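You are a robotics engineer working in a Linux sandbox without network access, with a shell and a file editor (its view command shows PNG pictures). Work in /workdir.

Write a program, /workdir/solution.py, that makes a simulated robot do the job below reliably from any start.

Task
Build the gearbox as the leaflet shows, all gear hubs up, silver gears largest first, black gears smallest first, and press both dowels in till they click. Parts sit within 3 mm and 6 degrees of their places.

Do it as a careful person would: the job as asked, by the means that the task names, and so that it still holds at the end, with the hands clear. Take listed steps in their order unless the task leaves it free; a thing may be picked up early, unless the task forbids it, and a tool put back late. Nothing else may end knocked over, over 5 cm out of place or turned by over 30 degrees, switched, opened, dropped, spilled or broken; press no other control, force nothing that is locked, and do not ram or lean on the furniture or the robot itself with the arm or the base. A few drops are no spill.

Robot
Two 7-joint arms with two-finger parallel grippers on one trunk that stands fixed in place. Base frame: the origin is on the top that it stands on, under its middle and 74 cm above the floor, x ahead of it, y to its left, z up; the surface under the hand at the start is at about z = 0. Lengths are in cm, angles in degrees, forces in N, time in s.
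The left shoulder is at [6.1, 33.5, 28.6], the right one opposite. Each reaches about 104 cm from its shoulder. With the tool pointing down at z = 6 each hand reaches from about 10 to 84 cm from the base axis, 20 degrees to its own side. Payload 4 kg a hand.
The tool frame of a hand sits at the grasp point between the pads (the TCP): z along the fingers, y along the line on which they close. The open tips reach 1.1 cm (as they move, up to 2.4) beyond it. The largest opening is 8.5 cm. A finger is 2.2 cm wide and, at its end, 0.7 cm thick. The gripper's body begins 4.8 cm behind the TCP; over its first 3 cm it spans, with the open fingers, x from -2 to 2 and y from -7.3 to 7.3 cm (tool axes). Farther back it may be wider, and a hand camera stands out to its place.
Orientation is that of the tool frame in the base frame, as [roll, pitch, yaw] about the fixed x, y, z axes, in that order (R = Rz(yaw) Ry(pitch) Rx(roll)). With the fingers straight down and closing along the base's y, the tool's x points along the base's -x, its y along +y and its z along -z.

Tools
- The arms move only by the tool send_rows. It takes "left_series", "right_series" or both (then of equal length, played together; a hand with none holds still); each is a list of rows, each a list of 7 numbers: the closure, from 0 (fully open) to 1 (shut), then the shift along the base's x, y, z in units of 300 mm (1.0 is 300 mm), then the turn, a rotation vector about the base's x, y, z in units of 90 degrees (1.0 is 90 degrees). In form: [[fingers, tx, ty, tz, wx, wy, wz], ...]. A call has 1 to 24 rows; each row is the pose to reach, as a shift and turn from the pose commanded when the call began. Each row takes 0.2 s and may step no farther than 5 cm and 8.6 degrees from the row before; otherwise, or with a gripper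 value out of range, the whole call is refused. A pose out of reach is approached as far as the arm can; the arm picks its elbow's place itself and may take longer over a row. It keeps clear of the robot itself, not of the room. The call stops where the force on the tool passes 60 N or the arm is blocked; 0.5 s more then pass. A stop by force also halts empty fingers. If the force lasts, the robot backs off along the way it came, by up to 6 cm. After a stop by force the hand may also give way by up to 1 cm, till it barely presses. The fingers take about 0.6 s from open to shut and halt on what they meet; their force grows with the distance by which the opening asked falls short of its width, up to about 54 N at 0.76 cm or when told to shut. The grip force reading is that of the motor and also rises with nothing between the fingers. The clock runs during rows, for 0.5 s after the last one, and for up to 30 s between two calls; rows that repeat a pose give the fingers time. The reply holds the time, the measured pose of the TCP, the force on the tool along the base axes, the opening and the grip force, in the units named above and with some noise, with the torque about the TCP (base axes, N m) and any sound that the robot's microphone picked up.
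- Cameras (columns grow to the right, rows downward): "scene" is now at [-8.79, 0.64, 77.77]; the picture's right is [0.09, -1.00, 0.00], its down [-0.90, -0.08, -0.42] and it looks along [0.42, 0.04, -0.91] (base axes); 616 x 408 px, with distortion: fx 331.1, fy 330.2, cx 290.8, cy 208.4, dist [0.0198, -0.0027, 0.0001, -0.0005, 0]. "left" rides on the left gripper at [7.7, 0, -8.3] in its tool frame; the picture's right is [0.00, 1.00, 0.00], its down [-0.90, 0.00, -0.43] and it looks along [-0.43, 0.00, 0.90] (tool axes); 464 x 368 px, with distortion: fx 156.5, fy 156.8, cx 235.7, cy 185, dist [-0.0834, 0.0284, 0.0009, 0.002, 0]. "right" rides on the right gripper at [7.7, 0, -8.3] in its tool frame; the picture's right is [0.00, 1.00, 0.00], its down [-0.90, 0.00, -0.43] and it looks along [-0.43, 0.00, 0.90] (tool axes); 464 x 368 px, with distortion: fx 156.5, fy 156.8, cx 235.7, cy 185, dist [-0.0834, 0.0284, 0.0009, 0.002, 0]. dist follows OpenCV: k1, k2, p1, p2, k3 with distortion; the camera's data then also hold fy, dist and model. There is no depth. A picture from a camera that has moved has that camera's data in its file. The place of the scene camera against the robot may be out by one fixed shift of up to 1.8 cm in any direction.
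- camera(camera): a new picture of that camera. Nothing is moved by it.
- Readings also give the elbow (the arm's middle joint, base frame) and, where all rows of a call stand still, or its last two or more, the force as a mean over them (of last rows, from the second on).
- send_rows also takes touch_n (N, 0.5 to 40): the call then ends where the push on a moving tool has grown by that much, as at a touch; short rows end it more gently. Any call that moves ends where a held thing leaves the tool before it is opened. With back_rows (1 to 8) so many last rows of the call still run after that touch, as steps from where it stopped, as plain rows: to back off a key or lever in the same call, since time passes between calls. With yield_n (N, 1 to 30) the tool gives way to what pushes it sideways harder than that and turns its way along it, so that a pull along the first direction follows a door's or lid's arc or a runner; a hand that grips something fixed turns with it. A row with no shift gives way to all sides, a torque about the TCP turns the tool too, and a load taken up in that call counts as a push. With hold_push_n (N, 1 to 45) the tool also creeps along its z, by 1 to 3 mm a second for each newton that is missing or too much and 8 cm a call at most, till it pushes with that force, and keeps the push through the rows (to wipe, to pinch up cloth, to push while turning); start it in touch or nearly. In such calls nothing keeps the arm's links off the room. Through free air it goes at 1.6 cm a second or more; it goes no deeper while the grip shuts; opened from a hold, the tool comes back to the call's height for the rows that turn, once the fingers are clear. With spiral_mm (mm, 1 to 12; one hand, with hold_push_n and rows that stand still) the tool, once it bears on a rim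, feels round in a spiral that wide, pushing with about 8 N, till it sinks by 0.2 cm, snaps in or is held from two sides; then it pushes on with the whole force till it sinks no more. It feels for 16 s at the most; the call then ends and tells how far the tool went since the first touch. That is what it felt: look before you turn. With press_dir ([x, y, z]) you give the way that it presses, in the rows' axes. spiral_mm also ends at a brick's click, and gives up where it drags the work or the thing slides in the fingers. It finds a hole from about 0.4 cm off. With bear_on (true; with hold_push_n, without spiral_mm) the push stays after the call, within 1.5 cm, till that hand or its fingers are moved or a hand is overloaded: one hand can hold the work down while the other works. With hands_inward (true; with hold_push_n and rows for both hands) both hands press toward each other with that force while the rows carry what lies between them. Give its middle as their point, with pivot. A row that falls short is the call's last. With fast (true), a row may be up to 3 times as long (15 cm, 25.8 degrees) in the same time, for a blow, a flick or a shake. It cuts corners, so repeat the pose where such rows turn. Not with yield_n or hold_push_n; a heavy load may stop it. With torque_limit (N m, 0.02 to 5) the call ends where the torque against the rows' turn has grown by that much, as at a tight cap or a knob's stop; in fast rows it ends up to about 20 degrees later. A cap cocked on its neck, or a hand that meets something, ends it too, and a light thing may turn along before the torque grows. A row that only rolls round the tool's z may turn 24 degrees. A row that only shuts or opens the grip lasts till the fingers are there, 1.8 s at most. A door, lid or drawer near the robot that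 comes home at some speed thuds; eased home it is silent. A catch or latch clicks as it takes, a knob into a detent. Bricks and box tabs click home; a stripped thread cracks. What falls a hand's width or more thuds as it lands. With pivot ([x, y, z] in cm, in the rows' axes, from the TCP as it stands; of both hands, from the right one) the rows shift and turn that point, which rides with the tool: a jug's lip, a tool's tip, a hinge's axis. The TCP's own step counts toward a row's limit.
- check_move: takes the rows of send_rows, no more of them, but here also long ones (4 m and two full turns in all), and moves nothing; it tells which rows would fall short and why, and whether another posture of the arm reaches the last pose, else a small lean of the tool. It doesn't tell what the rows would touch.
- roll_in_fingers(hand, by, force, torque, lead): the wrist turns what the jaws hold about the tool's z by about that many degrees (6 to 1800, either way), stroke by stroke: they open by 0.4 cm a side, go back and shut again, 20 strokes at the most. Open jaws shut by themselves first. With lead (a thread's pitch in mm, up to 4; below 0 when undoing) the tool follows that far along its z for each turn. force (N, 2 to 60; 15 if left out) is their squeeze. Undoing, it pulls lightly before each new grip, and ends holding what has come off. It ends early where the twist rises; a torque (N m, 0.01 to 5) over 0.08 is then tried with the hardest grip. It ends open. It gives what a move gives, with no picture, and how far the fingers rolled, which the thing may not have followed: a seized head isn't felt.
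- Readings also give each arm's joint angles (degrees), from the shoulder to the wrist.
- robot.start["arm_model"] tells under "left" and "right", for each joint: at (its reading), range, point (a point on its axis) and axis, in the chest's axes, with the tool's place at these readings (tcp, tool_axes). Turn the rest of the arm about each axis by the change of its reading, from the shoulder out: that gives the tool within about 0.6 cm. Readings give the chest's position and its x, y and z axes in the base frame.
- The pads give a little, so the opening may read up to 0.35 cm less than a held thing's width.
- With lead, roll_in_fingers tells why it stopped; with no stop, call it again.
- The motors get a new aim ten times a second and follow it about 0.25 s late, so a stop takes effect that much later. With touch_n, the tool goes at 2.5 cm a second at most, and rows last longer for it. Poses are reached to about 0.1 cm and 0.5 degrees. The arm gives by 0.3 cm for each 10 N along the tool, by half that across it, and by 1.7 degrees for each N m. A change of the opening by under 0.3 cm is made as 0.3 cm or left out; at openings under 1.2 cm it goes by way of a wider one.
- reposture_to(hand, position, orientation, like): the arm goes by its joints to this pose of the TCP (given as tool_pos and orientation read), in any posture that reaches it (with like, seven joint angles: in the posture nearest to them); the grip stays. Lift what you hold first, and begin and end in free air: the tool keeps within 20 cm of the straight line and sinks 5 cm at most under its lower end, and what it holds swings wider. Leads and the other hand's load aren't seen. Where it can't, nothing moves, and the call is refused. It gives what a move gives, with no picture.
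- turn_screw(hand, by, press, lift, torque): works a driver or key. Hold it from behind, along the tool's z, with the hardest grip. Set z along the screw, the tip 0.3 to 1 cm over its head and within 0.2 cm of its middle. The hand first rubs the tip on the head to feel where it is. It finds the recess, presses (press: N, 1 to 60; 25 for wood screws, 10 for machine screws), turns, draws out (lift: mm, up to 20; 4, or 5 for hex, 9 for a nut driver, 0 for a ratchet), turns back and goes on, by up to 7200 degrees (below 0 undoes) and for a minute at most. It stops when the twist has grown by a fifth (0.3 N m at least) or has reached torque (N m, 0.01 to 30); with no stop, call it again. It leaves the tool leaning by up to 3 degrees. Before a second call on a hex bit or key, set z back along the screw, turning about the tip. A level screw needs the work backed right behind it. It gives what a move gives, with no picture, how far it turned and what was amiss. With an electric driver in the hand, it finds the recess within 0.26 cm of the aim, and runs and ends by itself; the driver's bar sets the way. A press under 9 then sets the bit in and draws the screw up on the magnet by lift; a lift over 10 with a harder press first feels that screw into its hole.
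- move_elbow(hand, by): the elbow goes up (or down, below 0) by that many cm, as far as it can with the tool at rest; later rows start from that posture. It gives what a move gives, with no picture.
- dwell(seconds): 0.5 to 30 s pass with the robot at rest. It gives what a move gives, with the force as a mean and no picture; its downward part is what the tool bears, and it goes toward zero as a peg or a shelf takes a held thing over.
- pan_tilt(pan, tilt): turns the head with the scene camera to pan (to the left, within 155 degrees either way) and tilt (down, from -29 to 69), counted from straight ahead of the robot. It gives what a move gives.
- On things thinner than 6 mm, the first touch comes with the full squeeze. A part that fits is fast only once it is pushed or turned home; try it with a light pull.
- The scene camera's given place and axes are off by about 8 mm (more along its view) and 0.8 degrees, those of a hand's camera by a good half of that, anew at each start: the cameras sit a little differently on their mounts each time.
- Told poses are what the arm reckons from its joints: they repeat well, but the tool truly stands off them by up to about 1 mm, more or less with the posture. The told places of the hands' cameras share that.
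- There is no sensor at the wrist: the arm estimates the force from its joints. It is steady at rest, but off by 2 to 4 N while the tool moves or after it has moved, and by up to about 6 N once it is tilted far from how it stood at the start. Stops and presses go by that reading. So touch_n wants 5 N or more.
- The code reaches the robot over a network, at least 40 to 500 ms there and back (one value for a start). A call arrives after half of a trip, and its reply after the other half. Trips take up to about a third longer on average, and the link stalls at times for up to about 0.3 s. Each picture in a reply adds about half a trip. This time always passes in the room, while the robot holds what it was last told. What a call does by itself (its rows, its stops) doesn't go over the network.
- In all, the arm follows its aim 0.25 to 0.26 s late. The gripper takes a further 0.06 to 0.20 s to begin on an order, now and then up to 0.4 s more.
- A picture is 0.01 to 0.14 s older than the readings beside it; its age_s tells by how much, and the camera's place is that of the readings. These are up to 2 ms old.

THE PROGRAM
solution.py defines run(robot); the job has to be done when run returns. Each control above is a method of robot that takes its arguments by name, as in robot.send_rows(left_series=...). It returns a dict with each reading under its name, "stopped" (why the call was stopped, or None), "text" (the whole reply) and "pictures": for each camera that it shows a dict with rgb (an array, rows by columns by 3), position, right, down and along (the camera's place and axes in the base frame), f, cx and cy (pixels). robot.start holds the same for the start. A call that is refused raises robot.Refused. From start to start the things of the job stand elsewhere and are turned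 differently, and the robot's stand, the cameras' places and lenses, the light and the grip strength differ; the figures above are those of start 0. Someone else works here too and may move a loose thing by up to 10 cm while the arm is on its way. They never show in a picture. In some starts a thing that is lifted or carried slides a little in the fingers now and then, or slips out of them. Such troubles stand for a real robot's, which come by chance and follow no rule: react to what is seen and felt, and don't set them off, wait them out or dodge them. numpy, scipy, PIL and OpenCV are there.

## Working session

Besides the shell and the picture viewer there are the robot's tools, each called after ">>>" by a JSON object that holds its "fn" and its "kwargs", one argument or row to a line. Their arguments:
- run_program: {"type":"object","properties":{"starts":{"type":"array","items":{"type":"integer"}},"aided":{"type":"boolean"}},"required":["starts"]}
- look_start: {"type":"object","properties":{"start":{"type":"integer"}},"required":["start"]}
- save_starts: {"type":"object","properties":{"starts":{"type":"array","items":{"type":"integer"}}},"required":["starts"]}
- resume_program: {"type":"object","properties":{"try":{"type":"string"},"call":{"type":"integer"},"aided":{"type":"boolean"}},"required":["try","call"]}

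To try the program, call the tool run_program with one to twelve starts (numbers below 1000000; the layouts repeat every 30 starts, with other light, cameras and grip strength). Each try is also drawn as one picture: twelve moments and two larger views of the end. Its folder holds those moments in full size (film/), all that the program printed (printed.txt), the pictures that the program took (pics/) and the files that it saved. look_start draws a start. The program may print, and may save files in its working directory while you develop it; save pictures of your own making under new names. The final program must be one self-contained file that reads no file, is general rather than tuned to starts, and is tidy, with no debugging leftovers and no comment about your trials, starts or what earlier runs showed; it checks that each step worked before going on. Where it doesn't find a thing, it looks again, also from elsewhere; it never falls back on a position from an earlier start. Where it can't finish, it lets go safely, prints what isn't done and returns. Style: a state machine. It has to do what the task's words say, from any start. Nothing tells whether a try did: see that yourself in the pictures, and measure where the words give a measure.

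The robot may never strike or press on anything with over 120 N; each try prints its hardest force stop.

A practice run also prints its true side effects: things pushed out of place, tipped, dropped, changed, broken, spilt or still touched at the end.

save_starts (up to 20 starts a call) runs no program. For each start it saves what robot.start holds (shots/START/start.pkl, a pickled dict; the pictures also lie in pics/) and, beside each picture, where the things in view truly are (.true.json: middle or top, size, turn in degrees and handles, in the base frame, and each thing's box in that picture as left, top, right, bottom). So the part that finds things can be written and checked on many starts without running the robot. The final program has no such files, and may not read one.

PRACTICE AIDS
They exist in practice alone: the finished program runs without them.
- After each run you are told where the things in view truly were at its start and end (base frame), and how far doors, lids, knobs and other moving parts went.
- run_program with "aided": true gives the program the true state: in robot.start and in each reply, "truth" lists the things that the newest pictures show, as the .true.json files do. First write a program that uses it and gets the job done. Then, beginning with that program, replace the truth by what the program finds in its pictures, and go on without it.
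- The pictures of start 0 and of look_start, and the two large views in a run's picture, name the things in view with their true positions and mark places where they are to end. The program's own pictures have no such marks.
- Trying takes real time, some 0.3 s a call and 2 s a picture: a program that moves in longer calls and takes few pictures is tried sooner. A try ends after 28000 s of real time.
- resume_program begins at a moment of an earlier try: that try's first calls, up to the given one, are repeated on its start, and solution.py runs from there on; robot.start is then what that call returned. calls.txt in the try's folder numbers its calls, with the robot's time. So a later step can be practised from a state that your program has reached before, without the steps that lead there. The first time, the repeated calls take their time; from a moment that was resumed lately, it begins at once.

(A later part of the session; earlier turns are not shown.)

```bash
cd /workdir; ls; wc -l src/*.py; cat build.sh; cat src/a_geo.py src/b_model.py
```

```text
__pycache__
build.sh
cam0.py
dev.py
lib0.py
lib1.py
log.sh
mv.sh
only_survey.py
pics
rec.py
runs
s1.py
shots
solution.py
src
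start0
survey_t.py
t.py
t1.py
t2.py
t3.py
t4.py
tab.py
tp.py
v
   97 src/a_geo.py
  223 src/b_model.py
  202 src/c_view.py
  145 src/d_arm.py
  233 src/e_room.py
  150 src/f_plan.py
  338 src/g_job.py
 1388 total
#!/bin/bash
cd /workdir; cat_src(){ for f in src/[a-g]_*.py; do python - "$f" <<'P'
import sys; print(open(sys.argv[1]).read().rstrip('\n')+'\n\n')
P
done; }
cat_src | python -c "import sys; print(sys.stdin.read().rstrip('\n'))" > solution.py
if [ "$1" != final ]; then cat "$@" rec.py >> solution.py; fi
python -m py_compile solution.py && wc -l solution.py
"""Builds the gearbox: shafts, gears, ratchet and bearings in the leaflet's order, then the two dowels.

Lengths are in cm, angles in degrees and forces in N; places are in the robot's base frame.
"""
import math
from collections import Counter
from dataclasses import dataclass, replace
from enum import Enum
from functools import lru_cache

import cv2
import numpy as np
from scipy.optimize import least_squares, linear_sum_assignment
from scipy.spatial.transform import Rotation

UP = np.array([0.0, 0.0, 1.0])


# ---------------------------------------------------------------- geometry

def rot_z(angle):
    c, s = math.cos(math.radians(angle)), math.sin(math.radians(angle))
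    return np.array([[c, -s, 0], [s, c, 0], [0, 0, 1.0]])


def rot_y(angle):
    c, s = math.cos(math.radians(angle)), math.sin(math.radians(angle))
    return np.array([[c, 0, s], [0, 1.0, 0], [-s, 0, c]])


def turn(vector):
    return Rotation.from_rotvec(vector, degrees=True).as_matrix()


def wrap(angle):
    return (angle + 180) % 360 - 180


def unit(vector):
    return vector / np.maximum(np.linalg.norm(vector, axis=-1, keepdims=True), 1e-9)


def heading(vector):
    return math.degrees(math.atan2(vector[1], vector[0]))


def at_height(point, z):
    return np.array([point[0], point[1], z], float)


def apart(a, b):
    """Distance between two points as seen from above."""
    return math.hypot(a[0] - b[0], a[1] - b[1])


def facing(yaw, lean=0.0):
    """Tool axes with the fingers down; a positive lean lowers the camera's side."""
    return rot_z(yaw) @ rot_y(180 - lean)


def raised(pose, by):
    return pose[0] + UP * by, pose[1]


def backed(pose, by):
    """The pose drawn back along its fingers."""
    return pose[0] - pose[1][:, 2] * by, pose[1]


def placed(points, pose):
    """Points given in the tool's axes, in the base frame."""
    return pose[0] + points @ pose[1].T


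def circle(radius, z=0.0, count=24):
    a = np.linspace(0, 2 * np.pi, count, endpoint=False)
    return np.stack([radius * np.cos(a), radius * np.sin(a), np.full(count, z)], -1)


def lattice(*axes):
    """All combinations of the values on the axes, one to a row."""
    return np.stack(np.meshgrid(*axes, indexing="ij"), -1).reshape(-1, len(axes)).astype(float)


@dataclass
class Frame:
    """A place on the table and a turn about the vertical."""
    origin: np.ndarray
    yaw: float

    def to_base(self, points):
        return self.origin + np.asarray(points, float) @ rot_z(self.yaw).T

    def to_local(self, points):
        return (np.asarray(points, float) - self.origin) @ rot_z(self.yaw)


# ---------------------------------------------------------------- the gearbox

# The case's frame has its origin under the layshaft's seat and its y toward the crank.
SEAT_Z, RIM_Z, BOSS_Z, PLATE_Z = 4.2, 5.2, 6.2, 0.85
PLACES = {"kick": (-1.632, -4.46), "lay": (0.0, 0.0), "main": (0.0, 4.2),
          "near boss": (-5.083, 7.943), "far boss": (2.751, -5.288)}
CRANK = (0.402, 12.591)
LUGS = [(-5.931, 0.006), (-2.581, -8.491), (5.956, 1.769), (5.953, 8.123), (3.484, 17.16), (-4.046, 15.849)]
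RIM = [(-5.3, 0), (-5.2, -4.5), (-4.7, -6.1), (-3.5, -7.4), (-1.1, -7.95), (0.5, -7.2), (4.7, -2.8), (5.3, -1.3),
       (5.35, 13), (4.9, 14.8), (3.4, 16.6), (0.3, 17.5), (-2.6, 16.4), (-4.1, 14.3), (-4.55, 12.5)]
PLATE = [(-6.95, -10.05), (6.85, -10.05), (6.85, 19.7), (-6.95, 19.7)]
BOLTS = [(x, y) for x in (-5.95, 5.95) for y in (-9.1, 18.8)]
# Round marks on the case: the middle, a radius where it gets darker outward and one where it gets brighter.
MARKS = ([((*PLACES[name], SEAT_Z), 0.877, 1.244) for name in ("kick", "lay", "main")]
         + [((*CRANK, 3.8), 1.64, 2.224)]
         + [((*PLACES[name], BOSS_Z), 1.04, 0.668) for name in ("near boss", "far boss")]
         + [((*lug, RIM_Z), 0.683, 0.301) for lug in LUGS])
RACK_SIZE = (21.0, 5.2, 2.6)


@dataclass(frozen=True)
class Kind:
    """A part as a stack of discs, each a radius and the height of its top, and where it belongs."""
    name: str
    form: str
    colour: str
    discs: tuple
    bore: float
    place: str
    seated: float

    @property
    def length(self):
        return self.discs[-1][1]

    @property
    def radius(self):
        return max(radius for radius, _ in self.discs)

    @property
    def is_rod(self):
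        return self.form in ("shaft", "dowel")

    @property
    def entry(self):
        """The height at which its lower end meets what takes it."""
        if self.is_rod:
            return SEAT_Z if self.form == "shaft" else BOSS_Z
        return next(shaft.seated + shaft.length for shaft in STEPS[0] if shaft.place == self.place)

    def radius_at(self, heights):
        radii, tops = zip(*self.discs)
        return np.append(radii, 0)[np.searchsorted(tops, heights)] * (np.asarray(heights) >= 0)


def shaft(name, colour, collar, shoulder, length, place):
    return Kind(name, "shaft", colour, ((0.58, 1.9), collar, (0.7, shoulder), (0.58, length)), 0, place, 2.33)


def gear(name, colour, diameter, place, seated):
    return Kind(name, "gear", colour, ((diameter / 2, 1.0), (1.125, 1.6)), 0.73, place, seated)


def bearing(place):
    return Kind("sealed bearing", "bearing", "orange", ((1.6, 1.0),), 0.62, place, 10.9)


def dowel(place):
    return Kind("hollow dowel", "dowel", "silver", ((0.6, 2.4),), 0.38, place, 5.2)


# The leaflet's steps 2 to 8; within a step the order is free.
STEPS = [
    [shaft("short kick spindle", "brass", (1.05, 2.15), 5.1, 7.5, "kick"),
     shaft("silver layshaft", "silver", (1.05, 2.15), 8.57, 10.5, "lay"),
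     shaft("black mainshaft", "black", (1.3, 3.75), 8.57, 11.9, "main")],
    [gear("kick pinion", "brass", 3.7, "kick", 4.5), gear("largest silver gear", "silver", 5.6, "lay", 4.5)],
    [Kind("kick ratchet", "ring", "black", ((1.4, 1.0),), 0.73, "kick", 6.1),
     gear("small black gear", "black", 3.3, "main", 6.1), gear("large silver gear", "silver", 4.9, "lay", 6.1)],
    [gear("medium black gear", "black", 4.0, "main", 7.7), gear("medium silver gear", "silver", 4.2, "lay", 7.7)],
    [gear("large black gear", "black", 4.7, "main", 9.3), gear("small silver gear", "silver", 3.5, "lay", 9.3)],
    [bearing("main"), bearing("lay")],
    [dowel("near boss"), dowel("far boss")],
]
KINDS = [kind for step in STEPS for kind in step]


@dataclass(eq=False)
class Part:
    """A part somewhere: the middle of its lower end, and its axis from there to the upper end."""
    kind: Kind
    foot: np.ndarray
    axis: np.ndarray

    def at(self, height):
        return self.foot + self.axis * height

    @property
    def middle(self):
        return self.at(self.kind.length / 2)

    def moved(self, shift, rotation=np.eye(3)):
        """The part shifted, and turned about its middle."""
        axis = rotation @ self.axis
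        return Part(self.kind, self.middle + shift - axis * self.kind.length / 2, axis)

    def in_tool(self, pose):
        return Part(self.kind, (self.foot - pose[0]) @ pose[1], self.axis @ pose[1])

    def in_base(self, pose):
        return Part(self.kind, placed(self.foot, pose), pose[1] @ self.axis)

    def across(self, toward):
        """Two unit vectors square to the axis, the first as near to the given direction as it can be."""
        toward = toward + np.array([1e-4, 2e-4, 0])
        first = unit(toward - self.axis * (toward @ self.axis))
        return first, np.cross(self.axis, first)

    def skin(self, spacing=0.3):
        """Points all over its outside."""
        frame, bottom, points = np.array([*self.across(UP), self.axis]), 0.0, []
        for radius, top in self.kind.discs:
            count = math.ceil(2 * math.pi * radius / spacing)
            points += [circle(radius, z, count) for z in np.linspace(bottom, top, math.ceil((top - bottom) / spacing) + 1)]
            points += [circle(r, z, count) for r in np.arange(0, radius, spacing) for z in (bottom, top)]
            bottom = top
        return self.foot + np.concatenate(points) @ frame

    def hides(self, points, eye):
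        """Which points it hides from the eye."""
        depths = np.r_[0.12:1:0.12, 1:self.kind.length + 2 * self.kind.radius:0.25]
        ray = points[..., None, :] + unit(eye - points)[..., None, :] * depths[:, None] - self.foot
        height = ray @ self.axis
        off = np.linalg.norm(ray - height[..., None] * self.axis, axis=-1)
        return ((off < self.kind.radius_at(height) - 0.03) & (off >= self.kind.bore)).any(-1)

    def edges(self, eye):
        """Its edges and outlines as the eye sees them, in short pieces of five points each."""
        near, aside = self.across(eye - self.middle)
        kind, pieces, bottom = self.kind, [], 0.0

        def on_skin(radius, angle, height):
            return self.foot + radius * (np.cos(angle)[:, None] * near + np.sin(angle)[:, None] * aside) + height[:, None] * self.axis

        def add_circle(radius, height):
            count = 12 if radius > 1.2 else 8 if radius > 0.65 else 6
            pieces.extend(on_skin(radius, (k + np.linspace(-0.4, 0.4, 5)) * 2 * np.pi / count, np.full(5, height))
                          for k in range(count))

        for radius, top in kind.discs:
            add_circle(radius, bottom)
            add_circle(radius, top)
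            distance = (eye - self.middle) @ near
            if distance > 2 * radius and top - bottom > 0.8:
                count, graze = math.ceil((top - bottom) / 1.3), math.acos(radius / distance)
                pieces.extend(on_skin(radius, np.full(5, side * graze), bottom + (k + np.linspace(0.1, 0.9, 5)) * (top - bottom) / count)
                              for k in range(count) for side in (-1, 1))
            bottom = top
        upper_end = kind.length * ((eye - self.middle) @ self.axis > 0)
        for radius in (kind.bore,) * (kind.bore > 0) + (0.9, 1.3) * (kind.form == "bearing"):
            add_circle(radius, upper_end)
        pieces = np.array(pieces)
        return pieces[~self.hides(pieces, eye).any(1)]


def standing(kind, point, up=1):
    """The part on end at a point of whatever bears it."""
    return Part(kind, np.array(point, float) + UP * kind.length * (up < 0), UP * up)


def lying(kind, middle, direction):
    """The part on its side on the table; a shaft rests on its collar and its upper end."""
    radius, top = max(kind.discs)
    slope = (kind.discs[-1][0] - radius) / (kind.length - top) if kind.form == "shaft" else 0.0
    axis = unit(np.array([math.cos(math.radians(direction)), math.sin(math.radians(direction)), slope]))
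    middle = at_height(middle, radius + axis[2] * (kind.length / 2 - top))
    return Part(kind, middle - axis * kind.length / 2, axis)


def at_rest(part):
    """How a part that is let go so comes to lie on the table."""
    if part.kind.is_rod and abs(part.axis[2]) < 0.7:
        return lying(part.kind, part.middle, heading(part.axis))
    return standing(part.kind, at_height(part.middle, 0), np.sign(part.axis[2]))


# ---------------------------------------------------------------- the gripper's shape

WIDEST = 8.53
PALM = 4.8


def tip_reach(gap):
    """How far the fingertips stand beyond the grasp point."""
    return float(np.interp(gap, [0, 1.25, 2.93, 4.24, 5.52, 6.85, WIDEST], [2.45, 2.47, 2.40, 2.26, 2.03, 1.73, 1.12]))


def hand_prisms(gap):
    """Pads, links and palm in the tool's axes: each an anticlockwise outline in y and z, and its half width in x."""
    inner, tip = gap / 2, tip_reach(gap)
    pad = [(inner, tip), (inner, tip - 3.9), (inner + 1.3, tip - 3.9), (inner + 1.3, tip - 0.7), (inner + 0.7, tip)]
    link = [(inner + 0.1, tip - 3.9), (0.9, -8), (4, -10), (5.8 + gap * 0.18, -7.4), (inner + 2.9, tip - 4.3)]
    palm = [(-2, -PALM), (-4.3, -7), (-4.3, -10), (4.3, -10), (4.3, -7), (2, -PALM)]
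    fingers = [(np.array(pad), 1.1), (np.array(link), 1.9)]
    return fingers + [(outline[::-1] * (-1, 1), width) for outline, width in fingers] + [(np.array(palm), 2.0)]


@lru_cache(None)
def hand_points(gap):
    """Points on the outside of the gripper, its camera and the wrist, in the tool's axes."""
    points = []
    for corners, half_width in hand_prisms(gap):
        for a, b in zip(corners, np.roll(corners, -1, 0)):
            line = np.linspace(a, b, math.ceil(np.linalg.norm(b - a) / 0.7), endpoint=False)
            points += [np.c_[np.full(len(line), x), line] for x in np.linspace(-half_width, half_width, 5)]
    points += [circle(3.8, z, 24) for z in np.arange(-10, -20, -1.5)] + [circle(4.7, z, 16) for z in range(-20, -36, -3)]
    points.append(lattice([6.2, 7, 7.9, 8.8, 9.6], [-1.5, -0.75, 0, 0.75, 1.5], [-8.1, -11.5]))
    points.append(lattice([4.2, 5.2], [-0.5, 0.5], [-10.3]))
    points.append(lattice([4, 6, 8.4], np.linspace(-4.6, 4.6, 9), [-13.2, -17.5]))
    points.append(lattice([-5.2], [-2, 0, 2], [-8.5, -12]))
    return np.concatenate(points)
```

```bash
cd /workdir; cat src/c_view.py src/d_arm.py
```

```text
# ---------------------------------------------------------------- pictures

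MAT = np.array([0.27, 0.37, 0.29])     # the green mat's colour; every picture is balanced on it


class View:
    """A hand camera's picture, with what is needed to look up points of the room in it."""

    def __init__(self, picture, pose, gap, correction):
        left, _, right = np.linalg.svd(np.array([picture["right"], picture["down"], picture["along"]], float).T)
        self.told = np.array(picture["position"], float), left @ right
        self.focal = np.array([picture["f"], picture["fy"]], float)
        self.middle = np.array([picture["cx"], picture["cy"]], float)
        self.dist = picture["dist"]
        self.pose, self.gap = pose, gap
        self.rgb = cv2.GaussianBlur(np.asarray(picture["rgb"], np.float32) / 255, (0, 0), 0.6)
        self.grey = self.rgb.mean(2)
        green = (np.log(self.rgb + 0.03) @ (-1, 2, -1) > 0.27) & (self.grey > 0.12)
        mat = np.median(self.rgb[green], 0) if green.sum() > 500 else MAT
        self.colour = (self.rgb * MAT / mat).astype(np.float32)
        tone = np.log((self.colour + 0.03) / (MAT + 0.03)).astype(np.float32)
        shade = tone.mean(2) - cv2.blur(cv2.morphologyEx(tone.mean(2), cv2.MORPH_CLOSE, np.ones((21, 21))), (5, 5))
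        self.oddness = np.maximum(np.linalg.norm(tone[..., 1:2] - tone[..., ::2], axis=-1) / 0.36, -1.5 * shade - 0.25)
        self.features = self.colour + 2 * (self.colour - self.colour.mean(2, keepdims=True))
        self.correct(correction)

    def correct(self, correction):
        """Moves the camera on its mount by a shift and a turn in its own axes."""
        position, axes = self.told
        self.position, self.axes = position + axes @ correction[:3], axes @ turn(correction[3:])

    def project(self, points):
        local = (np.asarray(points, float) - self.position) @ self.axes
        depth = np.maximum(local[..., 2], 1e-3)
        x, y = np.clip(local[..., 0] / depth, -3, 3), np.clip(local[..., 1] / depth, -3, 3)
        k1, k2, p1, p2, k3 = self.dist
        r2 = x * x + y * y
        radial = 1 + r2 * (k1 + r2 * (k2 + r2 * k3))
        bent = np.stack([x * radial + 2 * p1 * x * y + p2 * (r2 + 2 * x * x),
                         y * radial + 2 * p2 * x * y + p1 * (r2 + 2 * y * y)], -1)
        return bent * self.focal + self.middle

    def sample(self, image, pixels):
        flat = np.asarray(pixels, np.float32).reshape(-1, 2)
        padded = np.resize(flat, (-(-len(flat) // 256), 256, 2))
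        values = cv2.remap(image, padded, None, cv2.INTER_LINEAR, borderMode=cv2.BORDER_REPLICATE)
        return values.reshape(-1, *image.shape[2:])[:len(flat)].reshape(pixels.shape[:-1] + image.shape[2:])

    def in_picture(self, pixels):
        rows, columns = self.grey.shape
        return ((pixels > 3) & (pixels < (columns - 4, rows - 4))).all(-1)

    def beside_hand(self, points):
        """Which points show in the part of the picture that the gripper never covers."""
        pixels = self.project(points)
        x, y = np.moveaxis((pixels - self.middle) / self.focal, -1, 0)
        return self.in_picture(pixels) & (y < 0.1 + 0.45 * np.maximum(np.abs(x) - 0.45 - self.gap / 25, 0))

    def behind_hand(self, points):
        """Which points the gripper hides, or are out of the picture."""
        position, axes = self.pose
        start, eye = (points - position) @ axes, (self.position - position) @ axes
        hidden = ~self.in_picture(self.project(points))
        for corners, half_width in hand_prisms(self.gap):
            sides = np.roll(corners, -1, 0) - corners
            normals = unit(np.c_[np.zeros(len(sides)), sides[:, 1], -sides[:, 0]])
            limits = (normals[:, 1:] * corners).sum(1)
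            normals, limits = np.r_[normals, [[1, 0, 0], [-1, 0, 0]]], np.r_[limits, half_width, half_width] + 0.12
            room, rate = limits - start @ normals.T, (eye - start) @ normals.T
            crossing = room / np.where(np.abs(rate) < 1e-9, 1e-9, rate)
            enters, leaves = np.where(rate < 0, crossing, 0).max(-1), np.where(rate >= 0, crossing, 1).min(-1)
            hidden |= np.maximum(enters, 0) < np.minimum(leaves, 1)
        return hidden

    def cm_per_pixel(self, point):
        return float((point - self.position) @ self.axes[:, 2]) / self.focal[0]


def find_case(view):
    """The case's frame, from the bright rim and the dark rings of its seats, and how well they match."""
    scale, reach = 4, 22
    ground = lattice(np.arange(-5, 75, 1 / scale), np.arange(-50, 50, 1 / scale), [RIM_Z]).reshape(80 * scale, -1, 3)
    image = np.log(view.sample(view.grey, view.project(ground)) + 0.05)
    ridges = np.clip(image - cv2.GaussianBlur(image, (0, 0), 2.5), -0.25, 0.25) * view.beside_hand(ground)
    best = (-1.0, None)
    for yaw in np.arange(-60, 60, 1.5):
        def cell(points):
            return np.round(((np.array(points) @ rot_z(yaw)[:2, :2].T)[..., ::-1] + reach) * scale * 16).astype(np.int32)
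        drawing = np.zeros((2 * reach * scale,) * 2, np.uint8)
        cv2.polylines(drawing, [cell(RIM)], True, 255, 1, cv2.LINE_AA, 4)
        for middle, darker, brighter in MARKS:
            radius = brighter + 0.3 if brighter > darker else (brighter + darker) / 2
            cv2.circle(drawing, cell(middle[:2]).tolist(), round(radius * scale * 16), 255, 1, cv2.LINE_AA, 4)
        drawing = cv2.GaussianBlur(drawing.astype(np.float32), (0, 0), 0.8)
        drawing -= cv2.GaussianBlur(drawing, (0, 0), 2.5)
        match = cv2.matchTemplate(ridges.astype(np.float32), drawing / drawing.clip(0).sum(), cv2.TM_CCORR)
        _, score, _, (column, row) = cv2.minMaxLoc(match)
        if score > best[0]:
            best = score, Frame(at_height(ground[row, column] + reach, 0), yaw)
    return best


def mark_contrast(view, mark, middles):
    """How clearly the picture shows this mark of the case at each of the middles."""
    _, darker, brighter = mark
    step = 0.8 * view.cm_per_pixel(middles[0])
    rings = np.stack([circle(r) for r in (darker - step, darker + step, brighter + step, max(brighter - step, 0))])
    grey = view.sample(view.grey, view.project(middles[:, None, None] + rings))
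    rise = np.concatenate([grey[:, 0] - grey[:, 1], grey[:, 2] - grey[:, 3]], 1)
    return (rise / np.sqrt(np.abs(rise) + 0.02)).mean(1)


def sight_marks(view, case, reach=1.2):
    """Pairs of a mark's place on the case and its pixel, for the marks that the picture shows clearly."""
    marks = [mark for mark in MARKS if view.beside_hand(case.to_base(mark[0] + circle(mark[1]))).all()]
    shifts = lattice(*[np.arange(-reach, reach + 0.01, 0.1)] * 2, [0])
    total = sum(mark_contrast(view, mark, case.to_base(mark[0]) + shifts) for mark in marks)
    sights = []
    for mark in marks:
        middle = case.to_base(mark[0]) + shifts[np.argmax(total)]
        for step in (0.06, 0.012):
            middles = middle + lattice(*[np.arange(-6, 7) * step] * 2, [0])
            contrast = mark_contrast(view, mark, middles)
            middle = middles[np.argmax(contrast)]
        if contrast.max() > 0.1:
            sights.append((mark[0], view.project(middle)))
    return sights


def calibrate(views, case, correction):
    """Fits the case's frame and the camera's true seat on its mount; also gives the typical miss in pixels."""
    sights = [(view, *map(np.array, zip(*found))) for view in views if len(found := sight_marks(view, case)) > 3]
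    if len(sights) < 3:
        return case, correction, math.inf

    def misses(x):
        for view in views:
            view.correct(x[3:])
        frame = Frame(at_height(x, 0), x[2])
        return np.concatenate([(view.project(frame.to_base(places)) - pixels).ravel() for view, places, pixels in sights])

    x = least_squares(lambda x: np.r_[misses(x) / 0.4, x[3:] / 0.5], np.r_[case.origin[:2], case.yaw, correction],
                      loss="soft_l1").x
    return Frame(at_height(x, 0), x[2]), x[3:], float(np.median(np.abs(misses(x))))


def edge_match(view, pieces, width):
    """How strongly the colour changes across pieces of edge (..., piece, point, 3): 0 for none, up to 1."""
    pixels = view.project(pieces)
    along = unit(np.gradient(pixels, axis=-2))
    step = width * np.stack([along[..., 1], -along[..., 0]], -1)
    change = (view.sample(view.features, pixels + step) - view.sample(view.features, pixels - step)).mean(-2)
    strength = np.linalg.norm(change, axis=-1)
    return strength / (strength + 0.25)


def fit(part, views, freedoms, hidden=None):
    """The part shifted and turned till its edges lie on those in the pictures, and how well they then match.

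    Each freedom is a shift and a turn (six numbers): the most by which the part may be off in that way.
    """
    freedoms, score = np.array(freedoms, float), 0.0
    pixel = min(view.cm_per_pixel(part.middle) for view in views)
    lever = math.hypot(part.kind.length / 2, part.kind.radius)
    spans = (np.linalg.norm(freedoms[:, :3], axis=1) + np.radians(np.linalg.norm(freedoms[:, 3:], axis=1)) * lever) / pixel
    most = {1: 40, 2: 14, 3: 6}.get(len(freedoms), 2)
    while True:
        counts = np.clip(np.ceil(spans), 3 if most > 2 else 2, most)
        moves = lattice(*[np.arange(-n, n + 1) / n for n in counts]) @ freedoms
        rotations, total, count = turn(moves[:, 3:]), 0, 0
        for view in views:
            pieces = part.edges(view.position)
            pieces = pieces[~view.behind_hand(pieces).any(1)]
            if hidden is not None:
                pieces = pieces[~hidden(pieces, view.position).any(1)]
            if len(pieces):
                moved = (pieces - part.middle).reshape(-1, 3) @ rotations.transpose(0, 2, 1) + part.middle + moves[:, None, :3]
                width = max(1.0, 0.7 * (spans / counts).max())
                total += edge_match(view, moved.reshape(len(moves), *pieces.shape), width).sum(1)
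                count += len(pieces)
        if count < 5:
            return part, 0.0
        best = np.argmax(total)
        part, score = part.moved(moves[best, :3], rotations[best]), float(total[best] / count)
        if (spans / counts).max() < 0.2:
            return part, score
        shrink = np.minimum(1.3 / counts, 0.6)
        freedoms, spans = freedoms * shrink[:, None], spans * shrink


def slide(direction, by):
    return np.r_[np.array(direction) * by, 0, 0, 0]


def swivel(axis, by):
    return np.r_[0, 0, 0, np.array(axis) * by]


def on_table(by):
    return [slide((1, 0, 0), by), slide((0, 1, 0), by)]


# ---------------------------------------------------------------- arms

class Mishap(Exception):
    """A step did not go as planned."""


class Dropped(Mishap):
    """The part has left the fingers."""


class Arm:
    """One arm with its gripper and camera. A pose is a pair of the grasp point and the tool's axes."""

    def __init__(self, robot, side):
        self.robot, self.side = robot, side
        self.sign = 1 if side == "left" else -1
        self.shoulder = np.array([6.1, 33.4 * self.sign, 28.6])
        self.correction = np.zeros(6)
        self.case = None
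        self.closure = 0.0
        self.read(robot.start)
        self.aim = self.pose

    def read(self, reply):
        def value(name):
            return reply[f"{self.side}_{name}"]
        self.position = np.array(value("tool_pos"), float)
        self.axes = Rotation.from_euler("xyz", value("orientation"), degrees=True).as_matrix()
        self.pose = self.position, self.axes
        self.force = np.array(value("ft_force"), float)
        self.gap = value("finger_gap")
        self.angles = value("joint angles")
        self.text = reply.get("text") or ""

    def look(self):
        return View(self.robot.camera(camera=self.side)["pictures"][self.side], self.pose, self.gap, self.correction)

    def joints(self, pose):
        """The joint angles for a pose with the elbow on top, or None where it is out of reach."""
        upper, fore = 42.1, 31.4
        wrist = pose[0] - 30.95 * pose[1][:, 2] - self.shoulder
        bend = (wrist @ wrist - upper ** 2 - fore ** 2) / (2 * upper * fore)
        if abs(bend) > 1:
            return None
        elbow = math.acos(bend)
        lift = (math.atan2(math.hypot(wrist[0], wrist[1]), wrist[2])
                - math.atan2(fore * math.sin(elbow), upper + fore * bend))
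        hand = (rot_z(heading(wrist)) @ rot_y(math.degrees(lift + elbow))).T @ pose[1] @ rot_z(180)
        return np.array([-self.sign * heading(wrist), math.degrees(lift), 0, math.degrees(elbow),
                         self.sign * heading(hand[:, 2]), math.degrees(math.acos(np.clip(hand[2, 2], -1, 1))),
                         self.sign * heading((-hand[2, 0], hand[2, 1]))])

    def strain(self, pose):
        """How near a pose is to the joints' ends: 0 at ease, 1 or more out of bounds."""
        angles = self.joints(pose)
        if angles is None:
            return math.inf
        return max(abs(angles[0]) / 150, abs(angles[3] - 84) / 57, abs(angles[4]) / 100, abs(angles[5] - 64) / 46,
                   abs(angles[6]) / 145)

    def effort(self, *poses):
        """A cost for the most strained of the poses."""
        strain = max(map(self.strain, poses))
        return math.inf if strain >= 1 else 45 * max(strain - 0.78, 0) ** 2 + 0.5 * strain

    def follow(self, path, hold=1, **options):
        """Goes through the poses; True where a touch, a push or a search ended the move."""
        path = list(path) + [path[-1]] * hold
        while path:
            (position, axes), rows, last = self.aim, [], np.zeros(6)
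            while path and len(rows) < 24 and np.linalg.norm(last[3:]) < 150:
                row = np.r_[path[0][0] - position, Rotation.from_matrix(path[0][1] @ axes.T).as_rotvec(degrees=True)]
                steps = math.ceil(max(np.linalg.norm(row[:3] - last[:3]) / 4.5, np.linalg.norm(row[3:] - last[3:]) / 8.4))
                if steps > 1:
                    row = last + (row - last) / steps
                else:
                    path.pop(0)
                rows.append([self.closure, *map(float, row[:3] / 30), *map(float, row[3:] / 90)])
                last = row
            reply = self.robot.send_rows(**{f"{self.side}_series": rows}, **options)
            self.read(reply)
            self.aim = position + last[:3], turn(last[3:]) @ axes
            stopped, short = reply["stopped"], "out of reach" in self.text
            if stopped or short or "hold_push_n" in options:
                self.aim = self.position - 0.03 * self.force[2] * UP * bool(options), self.axes
                if stopped and "left the tool" in stopped:
                    raise Dropped("it slipped out of the fingers")
                if short or not options:
                    raise Mishap(f"the {self.side} arm stopped short: {stopped or 'out of reach'}")
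                return True
        return False

    def go(self, pose, hold=1, **options):
        return self.follow([pose], hold, **options)

    def shift(self, by, hold=1, **options):
        return self.go((self.aim[0] + by, self.aim[1]), hold, **options)

    def settle(self, pose):
        """Goes to a pose in free air and takes out what the readings still differ by."""
        self.go(pose, hold=3)
        self.aim = self.pose
        if np.linalg.norm(self.position - pose[0]) > 0.04:
            self.go(pose, hold=2)
        self.aim = pose

    def grip(self, gap):
        """Sets the opening; 0 is the hardest grip."""
        self.closure = float(np.clip(1 - gap / WIDEST, 0, 1))
        self.go(self.aim, hold=2)

    def polar(self, pose):
        """A pose as its bearing and distance from the shoulder, its height, the hand's turn on that bearing and its lean."""
        position, axes = pose
        bearing, yaw = heading(position - self.shoulder), heading((axes[1, 1], -axes[0, 1]))
        along = rot_z(-yaw) @ axes[:, 2]
        return np.array([bearing, apart(position, self.shoulder), position[2], wrap(yaw - bearing + 180),
                         heading((-along[2], along[0]))])

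    def arc(self, start, end, bulge=0.0, fineness=1):
        """Poses from one to another that swing round the shoulder, so that the wrist never winds up."""
        a, b = self.polar(start), self.polar(end)
        d = b - a
        length = np.linalg.norm([math.radians(d[0]) * max(a[1], b[1]), abs(d[1]) + 2 * abs(bulge), d[2]])
        shares = np.linspace(0, 1, fineness * math.ceil(max(1, length / 3.5, math.hypot(d[0] + d[3], d[4]) / 7.5)) + 1)
        steps = a + np.outer(shares, d) + np.outer(np.sin(np.pi * shares), (0, bulge, 0, 0, 0))
        return [(at_height(self.shoulder + rot_z(bearing)[:, 0] * distance, z), facing(twist + bearing - 180, lean))
                for bearing, distance, z, twist, lean in steps]

    def reposture(self, pose):
        """Goes to a pose by the joints and puts the elbow on top."""
        orientation = Rotation.from_matrix(pose[1]).as_euler("xyz", degrees=True)
        self.read(self.robot.reposture_to(hand=self.side, position=pose[0].tolist(), orientation=orientation.tolist(),
                                          like=self.joints(pose).tolist()))
        self.aim = self.pose

    def raise_elbow(self):
        if abs(self.angles[2]) > 35:
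            self.read(self.robot.move_elbow(hand=self.side, by=20))

    def station(self, x, y, z, yaw, lean=0):
        """A pose given for the left arm, mirrored for the right one."""
        return np.array([x, y * self.sign, z], float), facing(yaw * self.sign, lean)
```

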